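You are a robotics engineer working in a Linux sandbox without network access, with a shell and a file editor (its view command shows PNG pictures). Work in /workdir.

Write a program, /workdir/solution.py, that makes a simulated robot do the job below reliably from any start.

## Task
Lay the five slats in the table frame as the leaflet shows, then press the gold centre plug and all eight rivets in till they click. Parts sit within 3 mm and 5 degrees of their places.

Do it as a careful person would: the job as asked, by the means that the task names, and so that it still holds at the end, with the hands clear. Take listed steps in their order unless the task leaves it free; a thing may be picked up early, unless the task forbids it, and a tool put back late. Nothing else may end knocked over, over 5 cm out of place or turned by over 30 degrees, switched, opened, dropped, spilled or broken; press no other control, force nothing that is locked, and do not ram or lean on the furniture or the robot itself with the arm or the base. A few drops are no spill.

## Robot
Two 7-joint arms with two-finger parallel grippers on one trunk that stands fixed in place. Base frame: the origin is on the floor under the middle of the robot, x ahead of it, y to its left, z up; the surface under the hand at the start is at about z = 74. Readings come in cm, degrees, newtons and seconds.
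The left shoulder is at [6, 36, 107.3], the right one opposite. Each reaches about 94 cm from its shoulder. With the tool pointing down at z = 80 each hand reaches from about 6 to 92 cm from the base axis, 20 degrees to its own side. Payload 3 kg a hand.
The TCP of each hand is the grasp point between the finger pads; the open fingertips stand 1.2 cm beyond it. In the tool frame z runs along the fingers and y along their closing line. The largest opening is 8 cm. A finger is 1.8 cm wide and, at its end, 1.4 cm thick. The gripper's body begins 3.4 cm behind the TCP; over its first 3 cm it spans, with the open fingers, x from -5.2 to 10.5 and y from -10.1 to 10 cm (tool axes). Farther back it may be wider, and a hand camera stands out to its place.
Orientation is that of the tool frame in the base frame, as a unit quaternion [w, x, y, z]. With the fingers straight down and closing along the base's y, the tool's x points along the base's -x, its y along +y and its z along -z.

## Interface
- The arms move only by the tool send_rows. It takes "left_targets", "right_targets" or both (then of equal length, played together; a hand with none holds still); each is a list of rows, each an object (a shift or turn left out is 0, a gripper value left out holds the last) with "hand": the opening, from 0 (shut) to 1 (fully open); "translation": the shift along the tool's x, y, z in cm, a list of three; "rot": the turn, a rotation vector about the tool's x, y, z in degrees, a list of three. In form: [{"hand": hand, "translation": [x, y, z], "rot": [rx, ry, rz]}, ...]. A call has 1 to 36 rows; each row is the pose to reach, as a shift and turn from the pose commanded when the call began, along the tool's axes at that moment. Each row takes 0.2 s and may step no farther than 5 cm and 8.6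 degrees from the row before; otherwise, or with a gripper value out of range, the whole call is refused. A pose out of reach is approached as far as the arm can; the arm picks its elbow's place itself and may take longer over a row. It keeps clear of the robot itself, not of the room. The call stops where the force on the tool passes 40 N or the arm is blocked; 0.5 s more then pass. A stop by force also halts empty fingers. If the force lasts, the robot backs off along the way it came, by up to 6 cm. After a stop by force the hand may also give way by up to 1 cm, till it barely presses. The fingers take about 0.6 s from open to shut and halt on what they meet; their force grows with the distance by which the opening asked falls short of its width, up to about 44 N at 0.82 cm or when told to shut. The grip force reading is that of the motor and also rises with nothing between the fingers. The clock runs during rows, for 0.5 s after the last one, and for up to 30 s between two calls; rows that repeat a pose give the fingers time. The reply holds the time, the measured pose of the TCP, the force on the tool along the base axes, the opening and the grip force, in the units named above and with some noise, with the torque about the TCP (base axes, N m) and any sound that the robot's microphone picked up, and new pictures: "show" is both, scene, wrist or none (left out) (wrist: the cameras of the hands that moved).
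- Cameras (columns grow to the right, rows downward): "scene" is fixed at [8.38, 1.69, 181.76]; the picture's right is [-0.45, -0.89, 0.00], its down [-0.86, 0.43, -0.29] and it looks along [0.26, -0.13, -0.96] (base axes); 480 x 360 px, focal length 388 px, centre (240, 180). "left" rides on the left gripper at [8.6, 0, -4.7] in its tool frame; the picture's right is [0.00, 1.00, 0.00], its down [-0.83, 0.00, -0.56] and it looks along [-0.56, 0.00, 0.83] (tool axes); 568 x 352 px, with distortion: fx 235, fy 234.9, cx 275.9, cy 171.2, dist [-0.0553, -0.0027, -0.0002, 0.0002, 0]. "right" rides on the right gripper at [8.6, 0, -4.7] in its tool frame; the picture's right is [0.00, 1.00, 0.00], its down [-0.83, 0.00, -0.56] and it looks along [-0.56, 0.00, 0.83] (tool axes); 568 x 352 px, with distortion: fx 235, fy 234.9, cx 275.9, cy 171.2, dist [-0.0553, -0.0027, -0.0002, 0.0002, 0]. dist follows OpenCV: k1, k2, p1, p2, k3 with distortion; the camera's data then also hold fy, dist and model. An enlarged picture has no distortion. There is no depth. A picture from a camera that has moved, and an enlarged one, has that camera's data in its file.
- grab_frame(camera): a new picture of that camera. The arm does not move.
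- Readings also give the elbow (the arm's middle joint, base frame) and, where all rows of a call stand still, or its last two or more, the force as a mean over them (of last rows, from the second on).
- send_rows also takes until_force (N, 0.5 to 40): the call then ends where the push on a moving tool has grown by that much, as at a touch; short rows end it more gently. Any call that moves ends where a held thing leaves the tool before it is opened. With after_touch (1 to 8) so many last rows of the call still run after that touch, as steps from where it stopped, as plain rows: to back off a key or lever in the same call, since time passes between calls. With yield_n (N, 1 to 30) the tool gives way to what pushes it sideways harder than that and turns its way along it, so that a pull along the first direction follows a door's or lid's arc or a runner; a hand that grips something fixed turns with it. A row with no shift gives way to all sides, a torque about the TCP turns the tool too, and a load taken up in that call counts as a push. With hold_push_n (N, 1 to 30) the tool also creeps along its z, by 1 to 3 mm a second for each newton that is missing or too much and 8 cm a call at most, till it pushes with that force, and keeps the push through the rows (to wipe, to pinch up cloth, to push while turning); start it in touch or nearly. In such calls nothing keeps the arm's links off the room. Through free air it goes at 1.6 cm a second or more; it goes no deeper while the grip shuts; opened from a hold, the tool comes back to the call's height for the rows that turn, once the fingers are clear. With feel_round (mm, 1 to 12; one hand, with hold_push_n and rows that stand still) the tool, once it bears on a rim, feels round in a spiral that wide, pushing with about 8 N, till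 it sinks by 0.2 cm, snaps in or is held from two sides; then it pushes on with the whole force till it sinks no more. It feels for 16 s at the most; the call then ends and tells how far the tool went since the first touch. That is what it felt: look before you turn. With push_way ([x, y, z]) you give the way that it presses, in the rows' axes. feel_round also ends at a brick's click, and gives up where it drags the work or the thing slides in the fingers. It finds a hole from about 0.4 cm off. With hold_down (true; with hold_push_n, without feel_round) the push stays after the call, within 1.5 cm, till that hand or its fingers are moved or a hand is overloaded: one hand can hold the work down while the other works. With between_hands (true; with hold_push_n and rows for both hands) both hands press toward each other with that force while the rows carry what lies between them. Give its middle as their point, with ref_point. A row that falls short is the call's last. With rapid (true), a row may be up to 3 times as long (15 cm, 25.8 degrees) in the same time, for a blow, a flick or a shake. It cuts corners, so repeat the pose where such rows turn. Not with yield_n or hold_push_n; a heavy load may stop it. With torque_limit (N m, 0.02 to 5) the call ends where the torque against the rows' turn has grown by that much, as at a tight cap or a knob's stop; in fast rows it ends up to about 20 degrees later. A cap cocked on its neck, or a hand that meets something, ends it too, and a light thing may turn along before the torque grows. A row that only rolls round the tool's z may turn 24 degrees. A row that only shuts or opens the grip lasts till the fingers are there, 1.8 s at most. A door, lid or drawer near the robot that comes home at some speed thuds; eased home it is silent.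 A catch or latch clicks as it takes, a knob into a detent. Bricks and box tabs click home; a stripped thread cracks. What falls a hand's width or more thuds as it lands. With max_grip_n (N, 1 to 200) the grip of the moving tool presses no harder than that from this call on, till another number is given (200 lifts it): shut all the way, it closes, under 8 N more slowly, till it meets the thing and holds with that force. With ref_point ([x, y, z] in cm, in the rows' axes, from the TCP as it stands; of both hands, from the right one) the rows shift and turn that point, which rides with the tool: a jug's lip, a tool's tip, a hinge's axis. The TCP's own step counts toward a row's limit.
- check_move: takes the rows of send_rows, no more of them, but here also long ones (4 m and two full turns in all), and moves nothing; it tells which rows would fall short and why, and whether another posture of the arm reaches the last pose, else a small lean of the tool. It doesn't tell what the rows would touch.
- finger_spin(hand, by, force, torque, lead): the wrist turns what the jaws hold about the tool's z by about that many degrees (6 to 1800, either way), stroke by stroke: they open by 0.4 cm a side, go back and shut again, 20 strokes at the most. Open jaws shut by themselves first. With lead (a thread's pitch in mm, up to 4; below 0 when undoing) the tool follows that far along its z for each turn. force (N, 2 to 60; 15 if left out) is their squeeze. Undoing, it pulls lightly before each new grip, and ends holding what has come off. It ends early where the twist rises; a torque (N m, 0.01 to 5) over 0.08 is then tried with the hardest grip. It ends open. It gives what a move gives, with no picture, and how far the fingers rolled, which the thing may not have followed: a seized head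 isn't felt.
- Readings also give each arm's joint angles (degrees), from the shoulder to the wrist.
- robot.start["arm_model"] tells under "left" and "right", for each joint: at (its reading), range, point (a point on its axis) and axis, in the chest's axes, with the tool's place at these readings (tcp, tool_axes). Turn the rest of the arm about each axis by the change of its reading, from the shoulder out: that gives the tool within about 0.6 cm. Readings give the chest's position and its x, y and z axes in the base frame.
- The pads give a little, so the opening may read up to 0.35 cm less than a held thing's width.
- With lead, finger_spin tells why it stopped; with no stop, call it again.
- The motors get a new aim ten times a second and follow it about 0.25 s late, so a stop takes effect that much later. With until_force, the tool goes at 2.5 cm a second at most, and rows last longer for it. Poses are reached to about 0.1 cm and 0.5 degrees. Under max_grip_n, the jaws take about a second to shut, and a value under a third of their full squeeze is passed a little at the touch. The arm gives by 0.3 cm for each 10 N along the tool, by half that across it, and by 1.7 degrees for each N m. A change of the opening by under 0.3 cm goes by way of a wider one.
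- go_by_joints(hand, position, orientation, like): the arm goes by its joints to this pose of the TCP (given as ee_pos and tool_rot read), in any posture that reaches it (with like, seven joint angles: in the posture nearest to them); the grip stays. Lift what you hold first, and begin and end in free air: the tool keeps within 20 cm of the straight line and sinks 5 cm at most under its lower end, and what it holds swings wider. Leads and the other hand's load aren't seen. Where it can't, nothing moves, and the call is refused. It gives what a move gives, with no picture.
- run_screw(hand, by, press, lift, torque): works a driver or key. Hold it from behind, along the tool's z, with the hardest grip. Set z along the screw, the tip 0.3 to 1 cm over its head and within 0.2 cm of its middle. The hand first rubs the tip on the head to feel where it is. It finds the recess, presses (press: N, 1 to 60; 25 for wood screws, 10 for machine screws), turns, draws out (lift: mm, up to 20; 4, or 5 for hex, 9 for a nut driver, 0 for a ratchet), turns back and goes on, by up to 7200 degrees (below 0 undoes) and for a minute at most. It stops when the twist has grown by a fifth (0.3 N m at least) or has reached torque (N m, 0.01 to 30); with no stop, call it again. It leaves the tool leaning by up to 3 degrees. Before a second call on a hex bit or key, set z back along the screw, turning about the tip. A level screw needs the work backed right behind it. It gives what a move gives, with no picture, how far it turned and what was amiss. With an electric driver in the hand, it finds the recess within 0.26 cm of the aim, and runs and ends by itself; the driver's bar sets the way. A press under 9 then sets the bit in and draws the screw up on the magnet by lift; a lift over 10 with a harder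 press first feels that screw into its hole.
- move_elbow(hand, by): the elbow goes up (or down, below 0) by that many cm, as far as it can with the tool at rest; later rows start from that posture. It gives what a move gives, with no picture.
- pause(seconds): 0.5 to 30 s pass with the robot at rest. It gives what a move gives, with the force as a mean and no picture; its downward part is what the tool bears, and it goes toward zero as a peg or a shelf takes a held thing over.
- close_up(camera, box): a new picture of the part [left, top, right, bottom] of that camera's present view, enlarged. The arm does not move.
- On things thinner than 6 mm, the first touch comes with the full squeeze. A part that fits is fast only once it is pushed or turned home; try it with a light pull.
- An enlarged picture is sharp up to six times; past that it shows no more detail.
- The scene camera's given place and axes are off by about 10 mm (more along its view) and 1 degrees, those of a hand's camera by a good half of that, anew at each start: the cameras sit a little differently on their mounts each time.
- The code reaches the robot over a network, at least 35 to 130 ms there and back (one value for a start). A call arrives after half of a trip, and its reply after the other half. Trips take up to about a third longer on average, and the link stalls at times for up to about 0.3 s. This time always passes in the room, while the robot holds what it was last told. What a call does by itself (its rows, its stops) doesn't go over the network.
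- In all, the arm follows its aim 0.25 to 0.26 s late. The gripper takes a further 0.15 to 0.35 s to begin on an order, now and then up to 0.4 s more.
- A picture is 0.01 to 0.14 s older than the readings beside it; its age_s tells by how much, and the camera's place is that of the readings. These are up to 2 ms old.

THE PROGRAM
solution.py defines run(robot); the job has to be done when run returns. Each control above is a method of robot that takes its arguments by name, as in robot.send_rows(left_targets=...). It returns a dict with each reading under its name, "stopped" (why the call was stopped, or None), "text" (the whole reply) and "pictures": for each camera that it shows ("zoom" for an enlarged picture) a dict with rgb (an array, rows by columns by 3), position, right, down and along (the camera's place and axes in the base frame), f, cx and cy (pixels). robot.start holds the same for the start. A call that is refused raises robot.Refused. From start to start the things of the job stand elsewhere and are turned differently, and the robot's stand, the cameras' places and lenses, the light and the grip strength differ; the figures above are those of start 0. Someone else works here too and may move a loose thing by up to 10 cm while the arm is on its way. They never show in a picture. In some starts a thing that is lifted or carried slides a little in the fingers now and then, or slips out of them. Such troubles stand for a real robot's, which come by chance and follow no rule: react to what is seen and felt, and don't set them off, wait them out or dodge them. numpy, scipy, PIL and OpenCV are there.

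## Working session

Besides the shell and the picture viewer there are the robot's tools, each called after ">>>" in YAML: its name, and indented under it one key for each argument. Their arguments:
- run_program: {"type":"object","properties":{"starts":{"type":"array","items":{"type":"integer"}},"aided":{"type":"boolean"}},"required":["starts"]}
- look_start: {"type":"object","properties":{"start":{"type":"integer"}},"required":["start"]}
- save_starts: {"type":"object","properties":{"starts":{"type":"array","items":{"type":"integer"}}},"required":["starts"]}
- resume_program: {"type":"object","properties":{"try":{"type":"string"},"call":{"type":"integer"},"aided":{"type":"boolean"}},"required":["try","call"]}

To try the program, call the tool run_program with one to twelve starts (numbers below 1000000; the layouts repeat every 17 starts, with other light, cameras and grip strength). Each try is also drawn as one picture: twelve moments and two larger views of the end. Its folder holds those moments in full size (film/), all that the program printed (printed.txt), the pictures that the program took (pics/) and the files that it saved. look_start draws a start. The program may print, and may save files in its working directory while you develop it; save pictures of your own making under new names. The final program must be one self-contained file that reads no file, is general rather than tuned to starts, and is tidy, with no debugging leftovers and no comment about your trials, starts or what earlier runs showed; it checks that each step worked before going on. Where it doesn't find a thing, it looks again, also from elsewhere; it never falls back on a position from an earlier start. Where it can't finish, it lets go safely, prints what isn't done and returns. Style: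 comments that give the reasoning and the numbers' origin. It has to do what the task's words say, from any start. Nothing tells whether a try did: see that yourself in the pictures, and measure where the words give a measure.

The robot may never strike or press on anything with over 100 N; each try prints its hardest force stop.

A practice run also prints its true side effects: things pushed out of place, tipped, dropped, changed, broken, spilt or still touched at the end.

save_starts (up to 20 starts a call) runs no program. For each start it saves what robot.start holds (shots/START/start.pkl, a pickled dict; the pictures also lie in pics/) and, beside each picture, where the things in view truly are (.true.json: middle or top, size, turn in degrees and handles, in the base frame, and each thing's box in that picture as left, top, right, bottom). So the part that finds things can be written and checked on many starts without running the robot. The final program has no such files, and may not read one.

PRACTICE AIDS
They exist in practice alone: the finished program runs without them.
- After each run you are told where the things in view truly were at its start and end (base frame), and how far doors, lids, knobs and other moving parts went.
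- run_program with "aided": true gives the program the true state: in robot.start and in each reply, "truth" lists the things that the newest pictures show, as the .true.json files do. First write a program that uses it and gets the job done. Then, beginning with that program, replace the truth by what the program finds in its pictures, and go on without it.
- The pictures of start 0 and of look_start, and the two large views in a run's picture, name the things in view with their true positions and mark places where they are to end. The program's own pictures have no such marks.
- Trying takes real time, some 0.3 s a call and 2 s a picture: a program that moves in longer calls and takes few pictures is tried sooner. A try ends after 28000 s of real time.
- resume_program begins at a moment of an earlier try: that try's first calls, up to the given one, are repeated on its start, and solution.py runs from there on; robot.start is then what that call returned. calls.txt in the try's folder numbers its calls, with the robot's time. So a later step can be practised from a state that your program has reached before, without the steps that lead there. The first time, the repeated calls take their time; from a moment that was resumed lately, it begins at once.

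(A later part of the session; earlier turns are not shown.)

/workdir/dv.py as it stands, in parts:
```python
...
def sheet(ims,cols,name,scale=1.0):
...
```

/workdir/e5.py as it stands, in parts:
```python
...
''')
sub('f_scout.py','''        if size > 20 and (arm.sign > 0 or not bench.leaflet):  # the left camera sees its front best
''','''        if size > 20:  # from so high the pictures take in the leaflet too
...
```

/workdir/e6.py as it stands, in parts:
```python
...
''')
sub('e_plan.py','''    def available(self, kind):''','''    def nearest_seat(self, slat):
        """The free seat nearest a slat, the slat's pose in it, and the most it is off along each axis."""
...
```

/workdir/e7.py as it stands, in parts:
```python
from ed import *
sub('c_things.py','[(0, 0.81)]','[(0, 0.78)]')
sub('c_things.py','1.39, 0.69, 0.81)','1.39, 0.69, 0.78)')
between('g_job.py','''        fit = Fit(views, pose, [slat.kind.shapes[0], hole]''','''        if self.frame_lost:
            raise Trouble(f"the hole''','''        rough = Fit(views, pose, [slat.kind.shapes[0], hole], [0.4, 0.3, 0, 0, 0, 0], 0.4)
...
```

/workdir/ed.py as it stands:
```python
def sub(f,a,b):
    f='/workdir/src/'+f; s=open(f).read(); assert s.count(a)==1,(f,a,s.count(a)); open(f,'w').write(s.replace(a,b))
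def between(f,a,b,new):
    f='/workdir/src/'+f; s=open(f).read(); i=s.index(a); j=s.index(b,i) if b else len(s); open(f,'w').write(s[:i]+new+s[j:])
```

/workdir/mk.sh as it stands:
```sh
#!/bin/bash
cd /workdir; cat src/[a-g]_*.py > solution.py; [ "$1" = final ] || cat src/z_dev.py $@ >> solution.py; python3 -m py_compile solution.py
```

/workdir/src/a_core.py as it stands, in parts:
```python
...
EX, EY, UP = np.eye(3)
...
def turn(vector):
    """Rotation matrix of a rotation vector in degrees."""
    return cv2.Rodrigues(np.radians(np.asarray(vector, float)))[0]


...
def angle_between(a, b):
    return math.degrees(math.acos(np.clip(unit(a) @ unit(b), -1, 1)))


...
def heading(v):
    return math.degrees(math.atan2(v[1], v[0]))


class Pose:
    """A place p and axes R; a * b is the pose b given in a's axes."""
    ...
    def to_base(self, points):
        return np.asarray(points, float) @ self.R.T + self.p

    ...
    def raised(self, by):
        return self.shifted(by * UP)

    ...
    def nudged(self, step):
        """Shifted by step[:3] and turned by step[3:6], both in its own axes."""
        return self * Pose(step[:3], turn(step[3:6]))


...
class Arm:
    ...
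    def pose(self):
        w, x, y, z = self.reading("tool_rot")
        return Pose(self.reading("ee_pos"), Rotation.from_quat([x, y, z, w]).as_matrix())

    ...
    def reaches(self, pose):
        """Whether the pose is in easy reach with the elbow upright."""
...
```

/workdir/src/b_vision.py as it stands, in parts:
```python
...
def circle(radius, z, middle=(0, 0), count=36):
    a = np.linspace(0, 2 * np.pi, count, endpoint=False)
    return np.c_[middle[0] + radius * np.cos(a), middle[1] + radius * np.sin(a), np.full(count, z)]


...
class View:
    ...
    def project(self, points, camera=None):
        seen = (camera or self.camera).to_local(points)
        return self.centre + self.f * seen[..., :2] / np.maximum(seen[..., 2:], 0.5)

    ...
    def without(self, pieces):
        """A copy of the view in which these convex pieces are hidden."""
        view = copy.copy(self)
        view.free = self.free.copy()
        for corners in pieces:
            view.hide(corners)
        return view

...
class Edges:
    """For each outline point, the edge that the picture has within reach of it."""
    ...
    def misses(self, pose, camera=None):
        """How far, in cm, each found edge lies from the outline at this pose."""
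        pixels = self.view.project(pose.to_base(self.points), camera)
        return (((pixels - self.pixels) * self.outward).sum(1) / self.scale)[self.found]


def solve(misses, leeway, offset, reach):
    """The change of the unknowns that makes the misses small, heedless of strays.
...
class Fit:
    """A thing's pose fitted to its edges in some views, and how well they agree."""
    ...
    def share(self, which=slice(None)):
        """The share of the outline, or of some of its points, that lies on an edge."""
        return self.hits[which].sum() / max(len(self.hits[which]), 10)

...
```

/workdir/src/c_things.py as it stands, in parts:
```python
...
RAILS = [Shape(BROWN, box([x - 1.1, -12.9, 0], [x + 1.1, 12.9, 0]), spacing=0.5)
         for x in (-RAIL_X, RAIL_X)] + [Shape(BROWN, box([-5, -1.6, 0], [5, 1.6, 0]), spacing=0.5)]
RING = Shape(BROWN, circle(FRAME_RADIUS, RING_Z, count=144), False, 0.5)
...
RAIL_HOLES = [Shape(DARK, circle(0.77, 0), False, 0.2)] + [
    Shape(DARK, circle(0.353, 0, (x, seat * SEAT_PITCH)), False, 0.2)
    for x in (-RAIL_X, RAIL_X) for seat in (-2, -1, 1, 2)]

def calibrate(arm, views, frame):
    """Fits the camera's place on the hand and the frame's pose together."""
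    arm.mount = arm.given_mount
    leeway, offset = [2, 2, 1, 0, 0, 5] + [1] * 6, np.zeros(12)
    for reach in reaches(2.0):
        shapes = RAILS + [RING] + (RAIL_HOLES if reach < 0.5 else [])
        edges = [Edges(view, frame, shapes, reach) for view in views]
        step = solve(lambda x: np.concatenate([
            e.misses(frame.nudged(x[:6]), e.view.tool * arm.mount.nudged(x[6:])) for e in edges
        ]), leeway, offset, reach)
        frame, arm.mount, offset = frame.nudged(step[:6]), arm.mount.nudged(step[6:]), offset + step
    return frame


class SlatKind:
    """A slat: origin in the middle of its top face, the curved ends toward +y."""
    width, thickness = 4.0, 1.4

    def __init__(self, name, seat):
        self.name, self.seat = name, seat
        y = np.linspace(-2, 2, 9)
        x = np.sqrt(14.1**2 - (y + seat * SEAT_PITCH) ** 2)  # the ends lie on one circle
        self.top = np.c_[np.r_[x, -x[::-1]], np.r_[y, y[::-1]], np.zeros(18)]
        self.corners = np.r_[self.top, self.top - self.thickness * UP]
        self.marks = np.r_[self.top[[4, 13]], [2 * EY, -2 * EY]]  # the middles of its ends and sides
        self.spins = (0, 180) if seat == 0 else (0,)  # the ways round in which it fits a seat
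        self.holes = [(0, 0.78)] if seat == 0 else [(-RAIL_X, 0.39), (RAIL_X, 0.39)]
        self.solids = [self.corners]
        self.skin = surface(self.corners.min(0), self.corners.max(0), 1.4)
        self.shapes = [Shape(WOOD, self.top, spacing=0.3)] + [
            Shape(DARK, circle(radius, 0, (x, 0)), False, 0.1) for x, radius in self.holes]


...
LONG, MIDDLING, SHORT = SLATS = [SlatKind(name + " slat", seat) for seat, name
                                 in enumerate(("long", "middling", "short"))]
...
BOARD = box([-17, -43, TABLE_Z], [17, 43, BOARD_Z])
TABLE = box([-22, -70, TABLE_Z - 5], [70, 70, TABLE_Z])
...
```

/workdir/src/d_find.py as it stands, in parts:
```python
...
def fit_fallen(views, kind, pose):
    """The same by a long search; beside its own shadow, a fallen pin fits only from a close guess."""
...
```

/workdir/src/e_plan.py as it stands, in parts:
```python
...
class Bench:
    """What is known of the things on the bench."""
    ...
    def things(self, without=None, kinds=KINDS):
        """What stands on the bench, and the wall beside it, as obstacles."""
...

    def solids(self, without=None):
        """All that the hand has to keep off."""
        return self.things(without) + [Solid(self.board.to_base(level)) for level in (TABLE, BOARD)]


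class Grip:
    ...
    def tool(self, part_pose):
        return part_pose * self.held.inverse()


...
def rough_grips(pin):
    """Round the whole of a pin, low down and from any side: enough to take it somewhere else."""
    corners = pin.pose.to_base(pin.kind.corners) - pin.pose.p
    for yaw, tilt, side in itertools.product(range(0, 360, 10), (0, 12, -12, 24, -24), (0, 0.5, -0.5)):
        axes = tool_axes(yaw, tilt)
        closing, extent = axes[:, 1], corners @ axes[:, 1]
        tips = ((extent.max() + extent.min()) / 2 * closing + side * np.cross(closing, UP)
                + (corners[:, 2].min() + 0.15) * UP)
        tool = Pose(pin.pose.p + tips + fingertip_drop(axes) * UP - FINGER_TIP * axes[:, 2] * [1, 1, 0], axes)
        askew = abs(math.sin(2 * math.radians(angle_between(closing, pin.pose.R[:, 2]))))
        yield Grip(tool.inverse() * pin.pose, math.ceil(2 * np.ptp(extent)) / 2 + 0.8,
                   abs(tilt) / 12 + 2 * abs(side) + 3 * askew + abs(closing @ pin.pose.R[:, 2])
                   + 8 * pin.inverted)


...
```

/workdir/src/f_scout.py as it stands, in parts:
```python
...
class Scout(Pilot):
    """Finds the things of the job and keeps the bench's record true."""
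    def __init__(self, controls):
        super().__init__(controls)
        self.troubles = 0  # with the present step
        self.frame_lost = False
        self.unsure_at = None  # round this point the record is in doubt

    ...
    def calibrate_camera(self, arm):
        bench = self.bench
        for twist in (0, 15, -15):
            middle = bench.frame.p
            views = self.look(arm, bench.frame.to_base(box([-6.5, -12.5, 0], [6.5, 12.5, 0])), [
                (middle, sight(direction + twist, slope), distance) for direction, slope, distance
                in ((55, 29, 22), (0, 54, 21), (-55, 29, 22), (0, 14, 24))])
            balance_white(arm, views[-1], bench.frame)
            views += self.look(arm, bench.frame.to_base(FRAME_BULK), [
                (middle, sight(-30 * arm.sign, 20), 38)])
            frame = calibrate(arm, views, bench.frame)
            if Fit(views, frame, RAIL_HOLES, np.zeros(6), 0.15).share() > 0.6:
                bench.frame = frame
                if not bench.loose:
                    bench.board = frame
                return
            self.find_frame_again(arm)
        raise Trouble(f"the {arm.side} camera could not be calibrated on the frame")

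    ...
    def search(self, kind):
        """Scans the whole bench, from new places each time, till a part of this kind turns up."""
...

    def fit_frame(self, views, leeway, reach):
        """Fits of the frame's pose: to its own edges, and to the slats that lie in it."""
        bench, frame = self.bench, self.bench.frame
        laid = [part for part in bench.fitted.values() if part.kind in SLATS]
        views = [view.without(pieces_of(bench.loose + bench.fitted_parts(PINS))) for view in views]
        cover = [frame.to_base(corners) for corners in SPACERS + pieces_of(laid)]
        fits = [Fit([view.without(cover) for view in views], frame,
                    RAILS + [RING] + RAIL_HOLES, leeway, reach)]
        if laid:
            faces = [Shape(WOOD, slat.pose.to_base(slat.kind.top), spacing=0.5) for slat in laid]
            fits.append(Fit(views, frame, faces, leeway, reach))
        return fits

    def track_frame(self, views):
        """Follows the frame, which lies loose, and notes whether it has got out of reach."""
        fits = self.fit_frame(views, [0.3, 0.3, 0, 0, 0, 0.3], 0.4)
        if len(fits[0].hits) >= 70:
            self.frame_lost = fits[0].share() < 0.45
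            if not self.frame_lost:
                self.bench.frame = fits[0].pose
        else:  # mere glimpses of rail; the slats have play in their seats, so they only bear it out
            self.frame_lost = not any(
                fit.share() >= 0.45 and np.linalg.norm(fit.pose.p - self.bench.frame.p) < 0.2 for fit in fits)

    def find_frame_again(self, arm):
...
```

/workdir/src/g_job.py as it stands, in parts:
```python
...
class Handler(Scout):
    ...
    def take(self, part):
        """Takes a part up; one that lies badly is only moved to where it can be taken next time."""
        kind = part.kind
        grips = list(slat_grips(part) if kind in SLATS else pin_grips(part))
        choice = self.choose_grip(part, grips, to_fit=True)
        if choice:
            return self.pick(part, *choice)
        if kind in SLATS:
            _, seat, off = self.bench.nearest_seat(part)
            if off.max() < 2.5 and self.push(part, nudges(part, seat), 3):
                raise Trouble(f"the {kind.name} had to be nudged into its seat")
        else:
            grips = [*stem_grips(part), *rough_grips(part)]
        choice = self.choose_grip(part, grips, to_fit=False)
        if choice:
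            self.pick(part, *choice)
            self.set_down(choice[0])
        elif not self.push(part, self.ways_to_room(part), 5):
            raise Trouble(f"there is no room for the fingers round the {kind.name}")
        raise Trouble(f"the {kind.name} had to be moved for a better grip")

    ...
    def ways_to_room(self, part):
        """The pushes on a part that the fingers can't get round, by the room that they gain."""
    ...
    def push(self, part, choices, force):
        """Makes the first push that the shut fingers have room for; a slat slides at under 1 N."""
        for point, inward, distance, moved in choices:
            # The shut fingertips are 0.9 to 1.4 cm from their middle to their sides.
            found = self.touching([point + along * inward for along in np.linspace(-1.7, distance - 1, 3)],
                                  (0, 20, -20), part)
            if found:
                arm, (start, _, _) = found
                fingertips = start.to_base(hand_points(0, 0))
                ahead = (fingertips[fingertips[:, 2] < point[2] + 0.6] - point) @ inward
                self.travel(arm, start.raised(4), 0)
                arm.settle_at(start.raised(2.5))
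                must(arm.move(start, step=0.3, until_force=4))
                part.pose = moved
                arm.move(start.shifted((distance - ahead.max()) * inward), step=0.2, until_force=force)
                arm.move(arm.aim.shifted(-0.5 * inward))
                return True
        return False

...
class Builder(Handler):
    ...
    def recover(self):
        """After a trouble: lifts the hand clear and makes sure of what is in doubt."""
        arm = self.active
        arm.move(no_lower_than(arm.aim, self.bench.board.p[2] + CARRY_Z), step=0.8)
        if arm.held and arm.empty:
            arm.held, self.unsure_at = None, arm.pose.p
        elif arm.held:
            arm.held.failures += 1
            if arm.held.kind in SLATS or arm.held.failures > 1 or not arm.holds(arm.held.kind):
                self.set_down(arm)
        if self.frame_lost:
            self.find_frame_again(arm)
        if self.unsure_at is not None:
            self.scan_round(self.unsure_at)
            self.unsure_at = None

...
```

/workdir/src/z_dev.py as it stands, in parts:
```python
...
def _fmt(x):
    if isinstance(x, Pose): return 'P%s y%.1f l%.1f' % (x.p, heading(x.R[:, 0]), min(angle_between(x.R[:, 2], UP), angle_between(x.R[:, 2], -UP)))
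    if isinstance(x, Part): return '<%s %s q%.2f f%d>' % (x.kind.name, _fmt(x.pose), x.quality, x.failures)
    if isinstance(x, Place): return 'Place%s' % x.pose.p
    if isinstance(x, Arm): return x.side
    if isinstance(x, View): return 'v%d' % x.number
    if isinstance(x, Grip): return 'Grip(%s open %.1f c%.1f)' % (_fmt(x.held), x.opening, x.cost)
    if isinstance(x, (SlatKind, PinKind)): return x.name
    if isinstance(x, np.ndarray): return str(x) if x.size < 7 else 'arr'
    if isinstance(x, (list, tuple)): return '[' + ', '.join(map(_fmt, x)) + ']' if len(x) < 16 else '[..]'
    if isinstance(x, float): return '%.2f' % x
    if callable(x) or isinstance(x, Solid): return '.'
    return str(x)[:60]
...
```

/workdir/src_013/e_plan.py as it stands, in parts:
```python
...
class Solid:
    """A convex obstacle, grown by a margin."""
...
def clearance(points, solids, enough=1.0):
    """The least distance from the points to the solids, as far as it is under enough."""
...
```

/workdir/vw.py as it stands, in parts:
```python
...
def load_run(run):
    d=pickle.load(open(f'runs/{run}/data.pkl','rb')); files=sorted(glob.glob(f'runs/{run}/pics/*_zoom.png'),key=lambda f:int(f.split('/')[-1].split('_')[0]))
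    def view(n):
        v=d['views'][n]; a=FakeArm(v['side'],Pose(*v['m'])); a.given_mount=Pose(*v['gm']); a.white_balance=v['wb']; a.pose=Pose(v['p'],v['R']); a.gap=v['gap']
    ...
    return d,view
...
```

View /workdir/my/a.png

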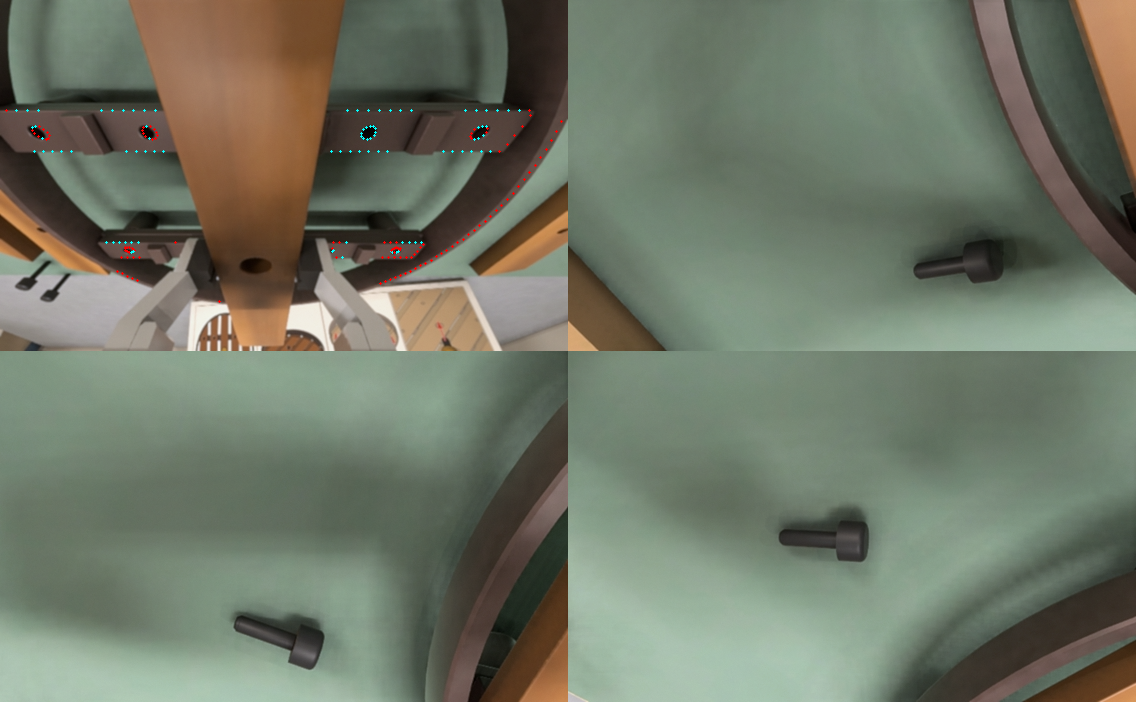

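```bash
cd /workdir && for r in $(ls runs | grep '^01[579]'); do echo -n "${r/_start/.} "; grep "< calibrate_camera\|~ fit . calibrate_camera" runs/$r/log.txt | sed 's/.*share \([0-9.]*\).*/s\1/; s/.*None P\(\[[^]]*\]\) y\([-0-9.]*\).*/\1 y\2/' | tr '\n' ' '; grep "~ fit.* fit_frame" runs/$r/log.txt | head -1 | sed 's/.* n / n /; s/ d .*//'; done; sed -n 1,75p runs/019_start13/log.txt | grep -B1 "# pic" | grep -v "^--\|# pic" | sed 's/  */ /g; s/ el \[.*q \[/ q[/; s/F \[[^]]*\]//' | cut -c1-110
```

```text
015.0 s0.92 [45.98 -7.95 78.47] y-0.0 s0.88 [45.98 -7.94 78.42] y0.0 015.1 s0.93 [60.98  7.01 78.5 ] y0.1 s0.93 [61.01  7.01 78.51] y0.2 015.13 s0.90 [45.97 -7.96 78.42] y-0.1 s0.94 [45.99 -7.94 78.45] y-0.1 015.3 s0.92 [50.99 -2.98 78.49] y0.0 s0.93 [50.98 -2.96 78.48] y0.0 015.5 s0.92 [65.96  2.   78.48] y0.1 s0.93 [65.96  2.04 78.46] y-0.1 015.6 s0.94 [55.99 -2.97 78.47] y0.0 s0.92 [56.   -2.96 78.51] y-0.0 015.7 s0.92 [55.99  2.04 78.45] y-0.1 s0.93 [55.98  2.05 78.48] y-0.0 015.9 s0.89 [61.02  7.03 78.46] y0.0 s0.92 [61.01  7.03 78.46] y0.1 017.10 s0.93 [60.98  6.99 78.41] y0.0 s0.93 [60.98  6.99 78.48] y0.1  n 221 share 0.78 0.69
017.11 s0.92 [50.96 -2.98 78.42] y-0.1 s0.93 [50.96 -2.97 78.44] y-0.1  n 226 share 0.88 0.92
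017.12 s0.94 [56.   -8.02 78.47] y-0.0 s0.94 [55.97 -8.01 78.46] y0.0  n 185 share 0.72 0.85
017.14 s0.92 [56.   -8.01 78.46] y-0.0 s0.91 [55.99 -8.01 78.49] y0.0  n 122 share 0.52 0.61
017.16 s0.93 [61.   -2.98 78.48] y-0.0 s0.94 [61.01 -2.98 78.53] y0.1  n 237 share 0.80 0.75
017.8 s0.92 [46.01 -2.99 78.49] y0.1 s0.95 [46.02 -3.   78.47] y0.0  n 177 share 0.62 0.70
019.11 s0.93 [50.96 -2.98 78.43] y-0.1 s0.94 [50.95 -2.98 78.46] y0.1  n 228 share 0.86 0.91
019.12 s0.93 [56.03 -8.02 78.51] y-0.0 s0.94 [56.01 -8.02 78.48] y-0.0  n 192 share 0.65 0.64
019.13 s0.89 [46.01 -7.95 78.49] y-0.1 s0.94 [45.96 -7.98 78.4 ] y-0.1  n 201 share 0.44 0.38
019.14 s0.90 [55.98 -7.98 78.47] y0.1 s0.91 [55.99 -8.02 78.44] y0.0  n 208 share 0.69 0.73
019.16 s0.94 [61.01 -2.98 78.51] y0.0 s0.93 [60.98 -2.99 78.47] y-0.2  n 239 share 0.71 0.69
019.5 s0.92 [65.96  2.03 78.43] y0.1 s0.92 [65.98  2.04 78.47] y-0.0  n 220 share 0.90 0.93
 . t4 l 8 [ 49.93 11.96 112.14] y0 l15  gap 8.01 q[ 12 -2 14 111 7 84 24] 
 . t13 l 3 [ 45.29 -12.79 91.63] y30 l15  gap 8.01 q[55 32 -4 94 3 69 79] 
 . t19 l 3 [38.85 -8.3 89.2 ] y0 l20  gap 8.01 q[ 59 14 -4 133 -36 26 86] 
 . t26 l 3 [44.17 -6.42 92.17] y-59 l6  gap 8.01 q[ 55 17 -6 118 -3 49 -8] 
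 . t31 l 3 [46.67 -8.32 94.35] y0 l20  gap 8.01 q[ 53 26 -11 101 19 70 33] 
 . t36 l 3 [ 39.21 -4.31 106.96] y-30 l10  gap 8.01 q[ 57 1 -8 116 4 72 18] 
 . t44 l 3 [ 39.7 17.14 104.46] y-0 l20  gap 8.01 q[ 27 -15 -2 137 8 76 22] 
 . t52 l 3 [ 48.02 30.62 103.78] y-45 l15  gap 8.01 q[ 8 -10 0 133 -2 72 -36] 
 . t59 l 3 [ 58.95 21.16 104.05] y31 l24  gap 8.01 q[ 21 16 -10 100 10 87 40] 
 . t66 l 3 [41.96 9.23 99.3 ] y60 l10  gap 8.01 q[ 39 -10 1 142 -13 50 108] 
 . t76 l 3 [ 42.57 35.62 104.51] y-15 l25  gap 8.01 q[ 6 -14 -4 136 -3 83 -12] 
```

```bash
cd /workdir && python3 - <<'EOF'
from ed import *
between('c_things.py','def calibrate(arm, views, frame):','class SlatKind','''def calibrate(views, frame):
    """Fits the frame's pose and the places of the views' cameras on their hands together."""
    arms = list(dict.fromkeys(view.arm for view in views))
    leeway = [2, 2, 1, 0, 0, 5] + [1] * 6 * len(arms)
    offset = np.zeros(len(leeway))

    def mount(arm, step):
        return arm.mount.nudged(step[6 + 6 * arms.index(arm):])

    for arm in arms:
        arm.mount = arm.given_mount
    for reach in reaches(2.0):
        shapes = RAILS + [RING] + (RAIL_HOLES if reach < 0.5 else [])
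        edges = [Edges(view, frame, shapes, reach) for view in views]
        step = solve(lambda x: np.concatenate([e.misses(frame.nudged(x), e.view.tool * mount(e.view.arm, x))
                                               for e in edges]), leeway, offset, reach)
        frame, offset = frame.nudged(step), offset + step
        for arm in arms:
            arm.mount = mount(arm, step)
    return frame


''')
EOF
cat > t39.py <<'EOF'
from vw import *
import re,sys
from multiprocessing import Pool
def num(s): return np.array([float(x) for x in s.split()])
def go(run):
    d,view=load_run(run); L=open(f'runs/{run}/log.txt').read().splitlines()
    C=[re.search(r'calibrate_camera \[(.*?)\]',l)[1] for l in L if re.search(r'~ fit \d+ calibrate_camera',l)]
    C=[[int(x.strip()[1:]) for x in c.split(',')] for c in C]
    Fs=[re.search(r'P\[(.*?)\] y(\S+)',l) for l in L if '< calibrate_camera' in l]; Fs=[Pose(num(m[1]),turn(float(m[2])*UP)) for m in Fs]
    V=[[view(n) for n in c] for c in C]; arms={}
    for vs in V:
        for v in vs: v.arm=arms.setdefault(v.arm.side,v.arm)
    F=calibrate(V[0]+V[1],Fs[1]); true=np.r_[F.p[:2].round(),78.5]
    out='%s single %s %s joint %s y%.2f share %.2f'%(run,(Fs[0].p-true).round(2),(Fs[1].p-true).round(2),(F.p-true).round(2),heading(F.R[:,0]),Fit(V[0]+V[1],F,RAIL_HOLES,np.zeros(6),.15).share())
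    m=[re.search(r'fit_frame \[v(\d+)\] n (\d+) share (\S+)',l) for l in L if re.search(r'~ fit \d+ fit_frame',l)]
    if m:
        v=view(int(m[0][1])); v.arm=arms[v.arm.side]; s=Scout.__new__(Scout); s.bench=Bench(F)
        h=Fit([v],Pose(v.tool.p+[0,0,-.05],F.R),LONG.shapes,[.7,.1,.3,1,3,1],.3).pose
        f=s.fit_frame([v.without([h.to_base(LONG.corners)])],[.3,.3,0,0,0,.3],.4)[0]
        out+=' hover %s -> %.2f d %s'%(m[0][3],f.share(),(f.pose.p-F.p).round(2)[:2])
    return out
if __name__=='__main__':
    np.set_printoptions(suppress=True)
    with Pool(2) as p:
        for o in p.imap(go,sys.argv[1:]): print(o,flush=True)
EOF
python3 t39.py $(ls runs | grep '^01[79]') | sed 's/_start/./'
```

```text
017.10 single [-0.02 -0.01 -0.09] [-0.02 -0.01 -0.02] joint [-0.02 -0.01 -0.06] y0.08 share 0.93 hover 0.78 -> 0.86 d [0.02 0.02]
017.11 single [-0.04  0.02 -0.08] [-0.04  0.03 -0.06] joint [-0.04  0.02 -0.07] y-0.12 share 0.92 hover 0.88 -> 0.70 d [0.03 0.06]
017.12 single [ 0.   -0.02 -0.03] [-0.03 -0.01 -0.04] joint [-0.01 -0.02 -0.03] y0.00 share 0.92 hover 0.72 -> 0.66 d [-0.01  0.02]
017.14 single [ 0.   -0.01 -0.04] [-0.01 -0.01 -0.01] joint [-0.01 -0.01 -0.01] y0.00 share 0.91 hover 0.52 -> 0.41 d [ 0.01 -0.01]
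017.16 single [ 0.    0.02 -0.02] [0.01 0.02 0.03] joint [0.   0.02 0.  ] y0.02 share 0.93 hover 0.80 -> 0.73 d [0.   0.03]
017.8 single [ 0.01  0.01 -0.01] [ 0.02  0.   -0.03] joint [ 0.01  0.   -0.02] y0.04 share 0.93 hover 0.62 -> 0.65 d [-0.02 -0.01]
019.11 single [-0.04  0.02 -0.07] [-0.05  0.02 -0.04] joint [-0.04  0.01 -0.05] y0.00 share 0.93 hover 0.86 -> 0.73 d [-0.01  0.03]
019.12 single [ 0.03 -0.02  0.01] [ 0.01 -0.02 -0.02] joint [ 0.02 -0.02 -0.01] y-0.03 share 0.93 hover 0.65 -> 0.70 d [0.02 0.01]
019.13 single [ 0.01  0.05 -0.01] [-0.04  0.02 -0.1 ] joint [-0.02  0.04 -0.06] y-0.08 share 0.91 hover 0.44 -> 0.58 d [-0.01 -0.01]
019.14 single [-0.02  0.02 -0.03] [-0.01 -0.02 -0.06] joint [-0.02  0.   -0.04] y0.07 share 0.90 hover 0.69 -> 0.65 d [-0.01  0.01]
019.16 single [0.01 0.02 0.01] [-0.02  0.01 -0.03] joint [-0.    0.01 -0.01] y-0.07 share 0.92 hover 0.71 -> 0.74 d [-0.01  0.02]
019.5 single [-0.04  0.03 -0.07] [-0.02  0.04 -0.03] joint [-0.03  0.03 -0.05] y0.07 share 0.92 hover 0.90 -> 0.70 d [ 0.03 -0.  ]
```

```bash
cd /workdir && python3 - <<'EOF'
from vw import *
import re
ims=[]
for run in ('017_start14','019_start13'):
    d,view=load_run(run); n=int([re.search(r'fit (\d+)',l)[1] for l in open(f'runs/{run}/log.txt') if re.search(r'~ fit \d+ fit_frame',l)][0])
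    f=d['fits'][n]; v=view(f['views'][0]); k=2.4
    im=cv2.resize(np.clip(v.rgb*1.5,0,255).astype(np.uint8),None,fx=k,fy=k,interpolation=cv2.INTER_CUBIC)
    for u,h in zip((v.project(Pose(*f['pose']).to_base(f['points']))+.5)*k-.5,f['hits']): cv2.circle(im,(int(round(u[0])),int(round(u[1]))),1,(0,255,255) if h else (255,0,0),-1)
    ims.append(im[200:760])
sheet(ims,1,'a.png')
EOF
```

```text
(no output)
```

View /workdir/my/a.png

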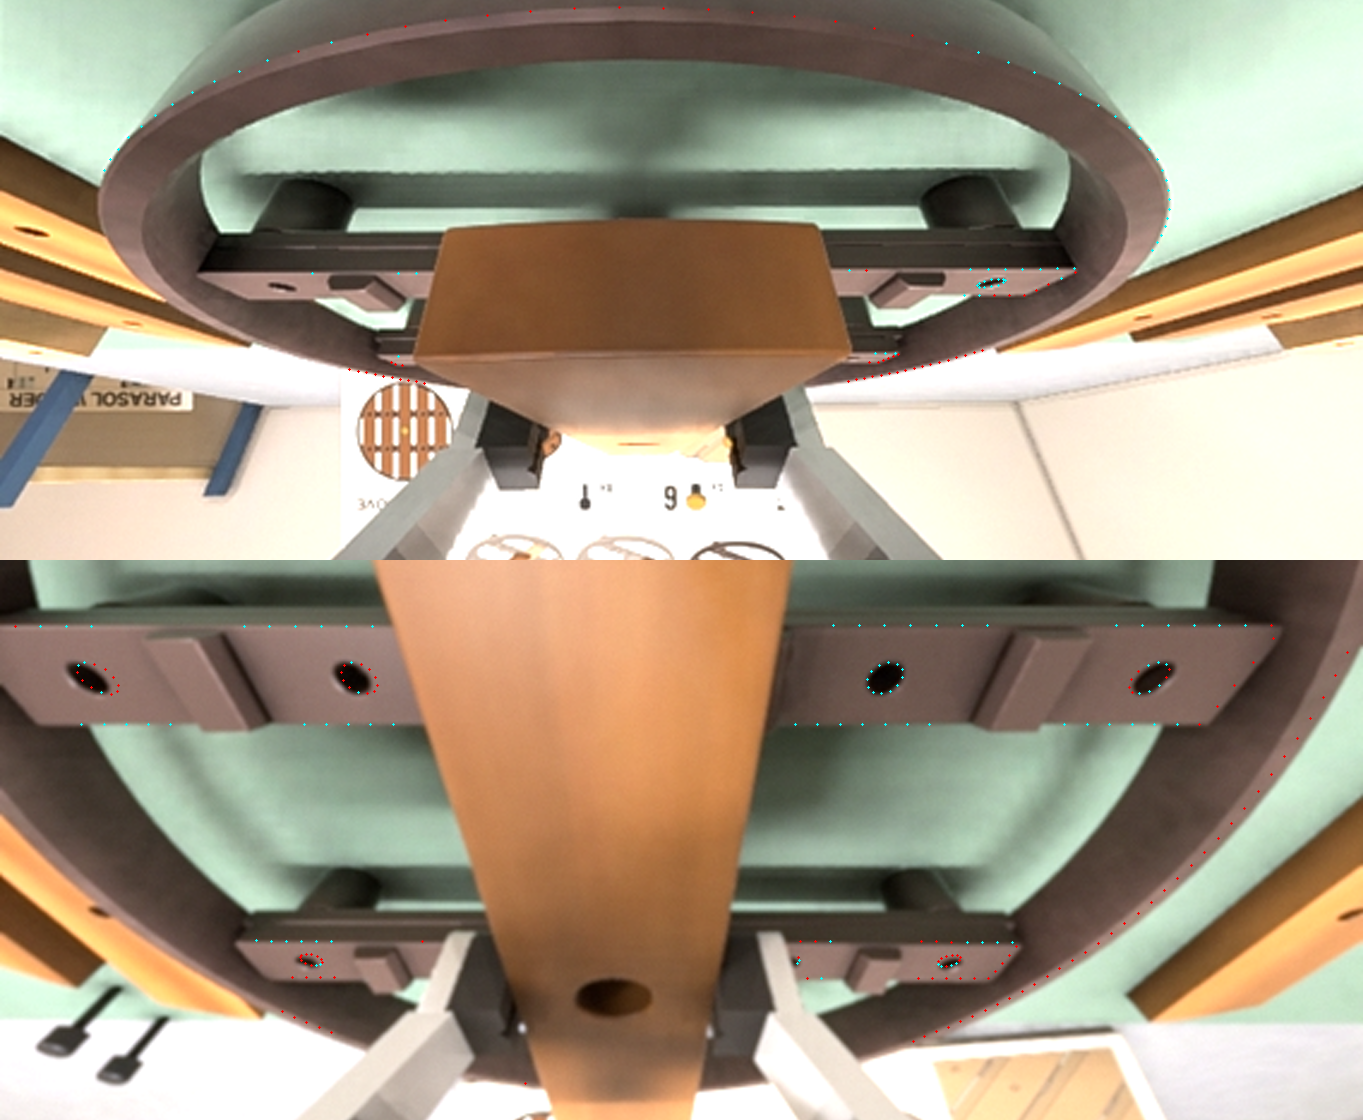

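```bash
cd /workdir && cat > t40.py <<'EOF'
from vw import *
import re,sys
from multiprocessing import Pool
def num(s): return np.array([float(x) for x in s.split()])
def go(run):
    d,view=load_run(run); L=open(f'runs/{run}/log.txt').read().splitlines(); rng=np.random.default_rng(0); out=[]
    m=[re.search(r'P\[(.*?)\] y(\S+)',l) for l in L if '< calibrate_camera' in l][-1]; F=Pose(num(m[1]),turn(float(m[2])*UP))
    m=[re.search(r'fit_frame \[v(\d+)\] n (\d+) share (\S+)',l) for l in L if re.search(r'~ fit \d+ fit_frame \[v\d+\]',l)]
    v=view(int(m[0][1])); s=Scout.__new__(Scout); s.bench=Bench(F)
    h=Fit([v],Pose(v.tool.p+[0,0,-.05],F.R),LONG.shapes,[.7,.1,.3,1,3,1],.3).pose; v=v.without([h.to_base(LONG.corners)])
    res=[]
    for z in (0,.1):
        s.bench.frame=F; r0=s.fit_frame([v],[.3,.3,z,0,0,.3],.4)[0]; sh=[]
        for k in range(30):
            a=rng.uniform(0,2*np.pi); r=rng.uniform(1,8); s.bench.frame=F.nudged([r*np.cos(a),r*np.sin(a),0,0,0,rng.normal()*3*(k%2)])
            sh.append(s.fit_frame([v],[.3,.3,z,0,0,.3],.4)[0].share())
        s.bench.frame=F.nudged([0,2,0,0,0,0]); y=s.fit_frame([v],[.3,.3,z,0,0,.3],.4)[0].share()
        res.append('z%.1f true %.2f dz %.2f moved med %.2f max %.2f alongy %.2f'%(z,r0.share(),r0.pose.p[2]-F.p[2],np.median(sh),max(sh),y))
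    return run+' '+' | '.join(res)
if __name__=='__main__':
    with Pool(2) as p:
        for o in p.imap(go,sys.argv[1:]): print(o,flush=True)
EOF
python3 t40.py $(ls runs | grep '^01[79]') | sed 's/_start/./'; grep -h "~ fit .* fit_frame" runs/01[79]*/log.txt | sed 's/.* n \([0-9]*\) share \([0-9.]*\).*/\1 \2/' | awk '$1>=70 && $2<0.6' | tr '\n' ';'
```

```text
017.10 z0.0 true 0.67 dz 0.00 moved med 0.04 max 0.19 alongy 0.24 | z0.1 true 0.86 dz -0.07 moved med 0.05 max 0.18 alongy 0.24
017.11 z0.0 true 0.80 dz 0.00 moved med 0.04 max 0.21 alongy 0.26 | z0.1 true 0.80 dz 0.02 moved med 0.04 max 0.13 alongy 0.25
017.12 z0.0 true 0.68 dz 0.00 moved med 0.05 max 0.24 alongy 0.26 | z0.1 true 0.67 dz 0.00 moved med 0.05 max 0.15 alongy 0.26
017.14 z0.0 true 0.38 dz 0.00 moved med 0.06 max 0.15 alongy 0.16 | z0.1 true 0.41 dz -0.04 moved med 0.06 max 0.13 alongy 0.16
017.16 z0.0 true 0.72 dz 0.00 moved med 0.05 max 0.21 alongy 0.22 | z0.1 true 0.77 dz -0.03 moved med 0.04 max 0.11 alongy 0.24
017.8 z0.0 true 0.61 dz 0.00 moved med 0.05 max 0.16 alongy 0.24 | z0.1 true 0.74 dz 0.04 moved med 0.04 max 0.18 alongy 0.22
019.11 z0.0 true 0.79 dz 0.00 moved med 0.04 max 0.19 alongy 0.23 | z0.1 true 0.78 dz 0.01 moved med 0.03 max 0.14 alongy 0.24
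019.12 z0.0 true 0.59 dz 0.00 moved med 0.04 max 0.23 alongy 0.27 | z0.1 true 0.78 dz 0.07 moved med 0.04 max 0.11 alongy 0.26
019.13 z0.0 true 0.38 dz 0.00 moved med 0.03 max 0.19 alongy 0.19 | z0.1 true 0.59 dz 0.11 moved med 0.03 max 0.14 alongy 0.21
019.14 z0.0 true 0.59 dz 0.00 moved med 0.04 max 0.22 alongy 0.28 | z0.1 true 0.72 dz 0.05 moved med 0.04 max 0.12 alongy 0.27
019.16 z0.0 true 0.61 dz 0.00 moved med 0.04 max 0.19 alongy 0.25 | z0.1 true 0.78 dz 0.07 moved med 0.04 max 0.19 alongy 0.26
019.5 z0.0 true 0.81 dz 0.00 moved med 0.04 max 0.19 alongy 0.28 | z0.1 true 0.82 dz -0.01 moved med 0.04 max 0.14 alongy 0.27
122 0.52;201 0.44;205 0.46;148 0.58;
```

```bash
cd /workdir && python3 - <<'EOF'
from ed import *
between('f_scout.py','''        if found:
            return max(found, key=lambda pin: pin.quality)''','    def fit_frame','''        pin = max(found, key=lambda pin: pin.quality) if found else fit_fallen(views, kind, last)
        corners = pin.pose.to_base(kind.corners)
        # The long search fits shadows too, but only a real pin rests on things without sinking in.
        if not found and (pin.quality < 0.7 or abs(clearance(corners, solids)) > 0.3):
            return None
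        # Pictures give the height to 0.1 cm, which is all the room that fingers have beside a fallen pin.
        afloat = clearance(corners, bench.levels())
        if abs(afloat) < 0.3 and not pin.upright:
            pin.pose = pin.pose.raised(-afloat)
        return pin

''')
sub('e_plan.py','''    def solids(self, without=None):
        """All that the hand has to keep off."""
        return self.things(without) + [Solid(self.board.to_base(level)) for level in (TABLE, BOARD)]
''','''    def levels(self):
        return [Solid(self.board.to_base(level)) for level in (TABLE, BOARD)]

    def solids(self, without=None):
        """All that the hand has to keep off."""
        return self.things(without) + self.levels()
''')
sub('e_plan.py','(corners[:, 2].min() + 0.15) * UP)','(corners[:, 2].min() + 0.25) * UP)')
between('f_scout.py','''            frame = calibrate(arm, views, bench.frame)''','''            self.find_frame_again(arm)''','''            frame = calibrate(views, bench.frame)
            if Fit(views, frame, RAIL_HOLES, np.zeros(6), 0.15).share() > 0.6:
                if not self.first_views:
                    bench.board, self.first_views = frame, views
                elif np.linalg.norm(frame.p - bench.board.p) < 0.3:
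                    # The frame has stayed put, so both cameras can be made to agree on it.
                    frame = bench.board = calibrate(self.first_views + views, frame)
                bench.frame = frame
                return
''')
sub('f_scout.py','''        self.frame_lost = False
        self.unsure_at''','''        self.first_views = []  # that the first camera was calibrated on
        self.frame_lost = False
        self.unsure_at''')
sub('f_scout.py','''            self.frame_lost = fits[0].share() < 0.45
''','''            self.frame_lost = fits[0].share() < 0.35  # a frame 1 cm off or more stays under 0.3
''')
sub('g_job.py','''        elif not self.push(part, self.ways_to_room(part), 5):
            raise''','''        elif self.push(part, self.ways_to_room(part), 5):
            self.unsure_at = part.pose.p
        else:
            raise''')
sub('z_dev.py',"min(angle_between(x.R[:, 2], UP), angle_between(x.R[:, 2], -UP)))","min(angle_between(x.R[:, 2], UP), angle_between(x.R[:, 2], -UP))) + (' a%.0f/%.0f' % (heading(x.R[:, 2]), angle_between(x.R[:, 2], UP)) if x.R[2, 2] < .95 and x.p[2] > 50 else '')")
EOF
./mk.sh
```

```text
(no output)
```

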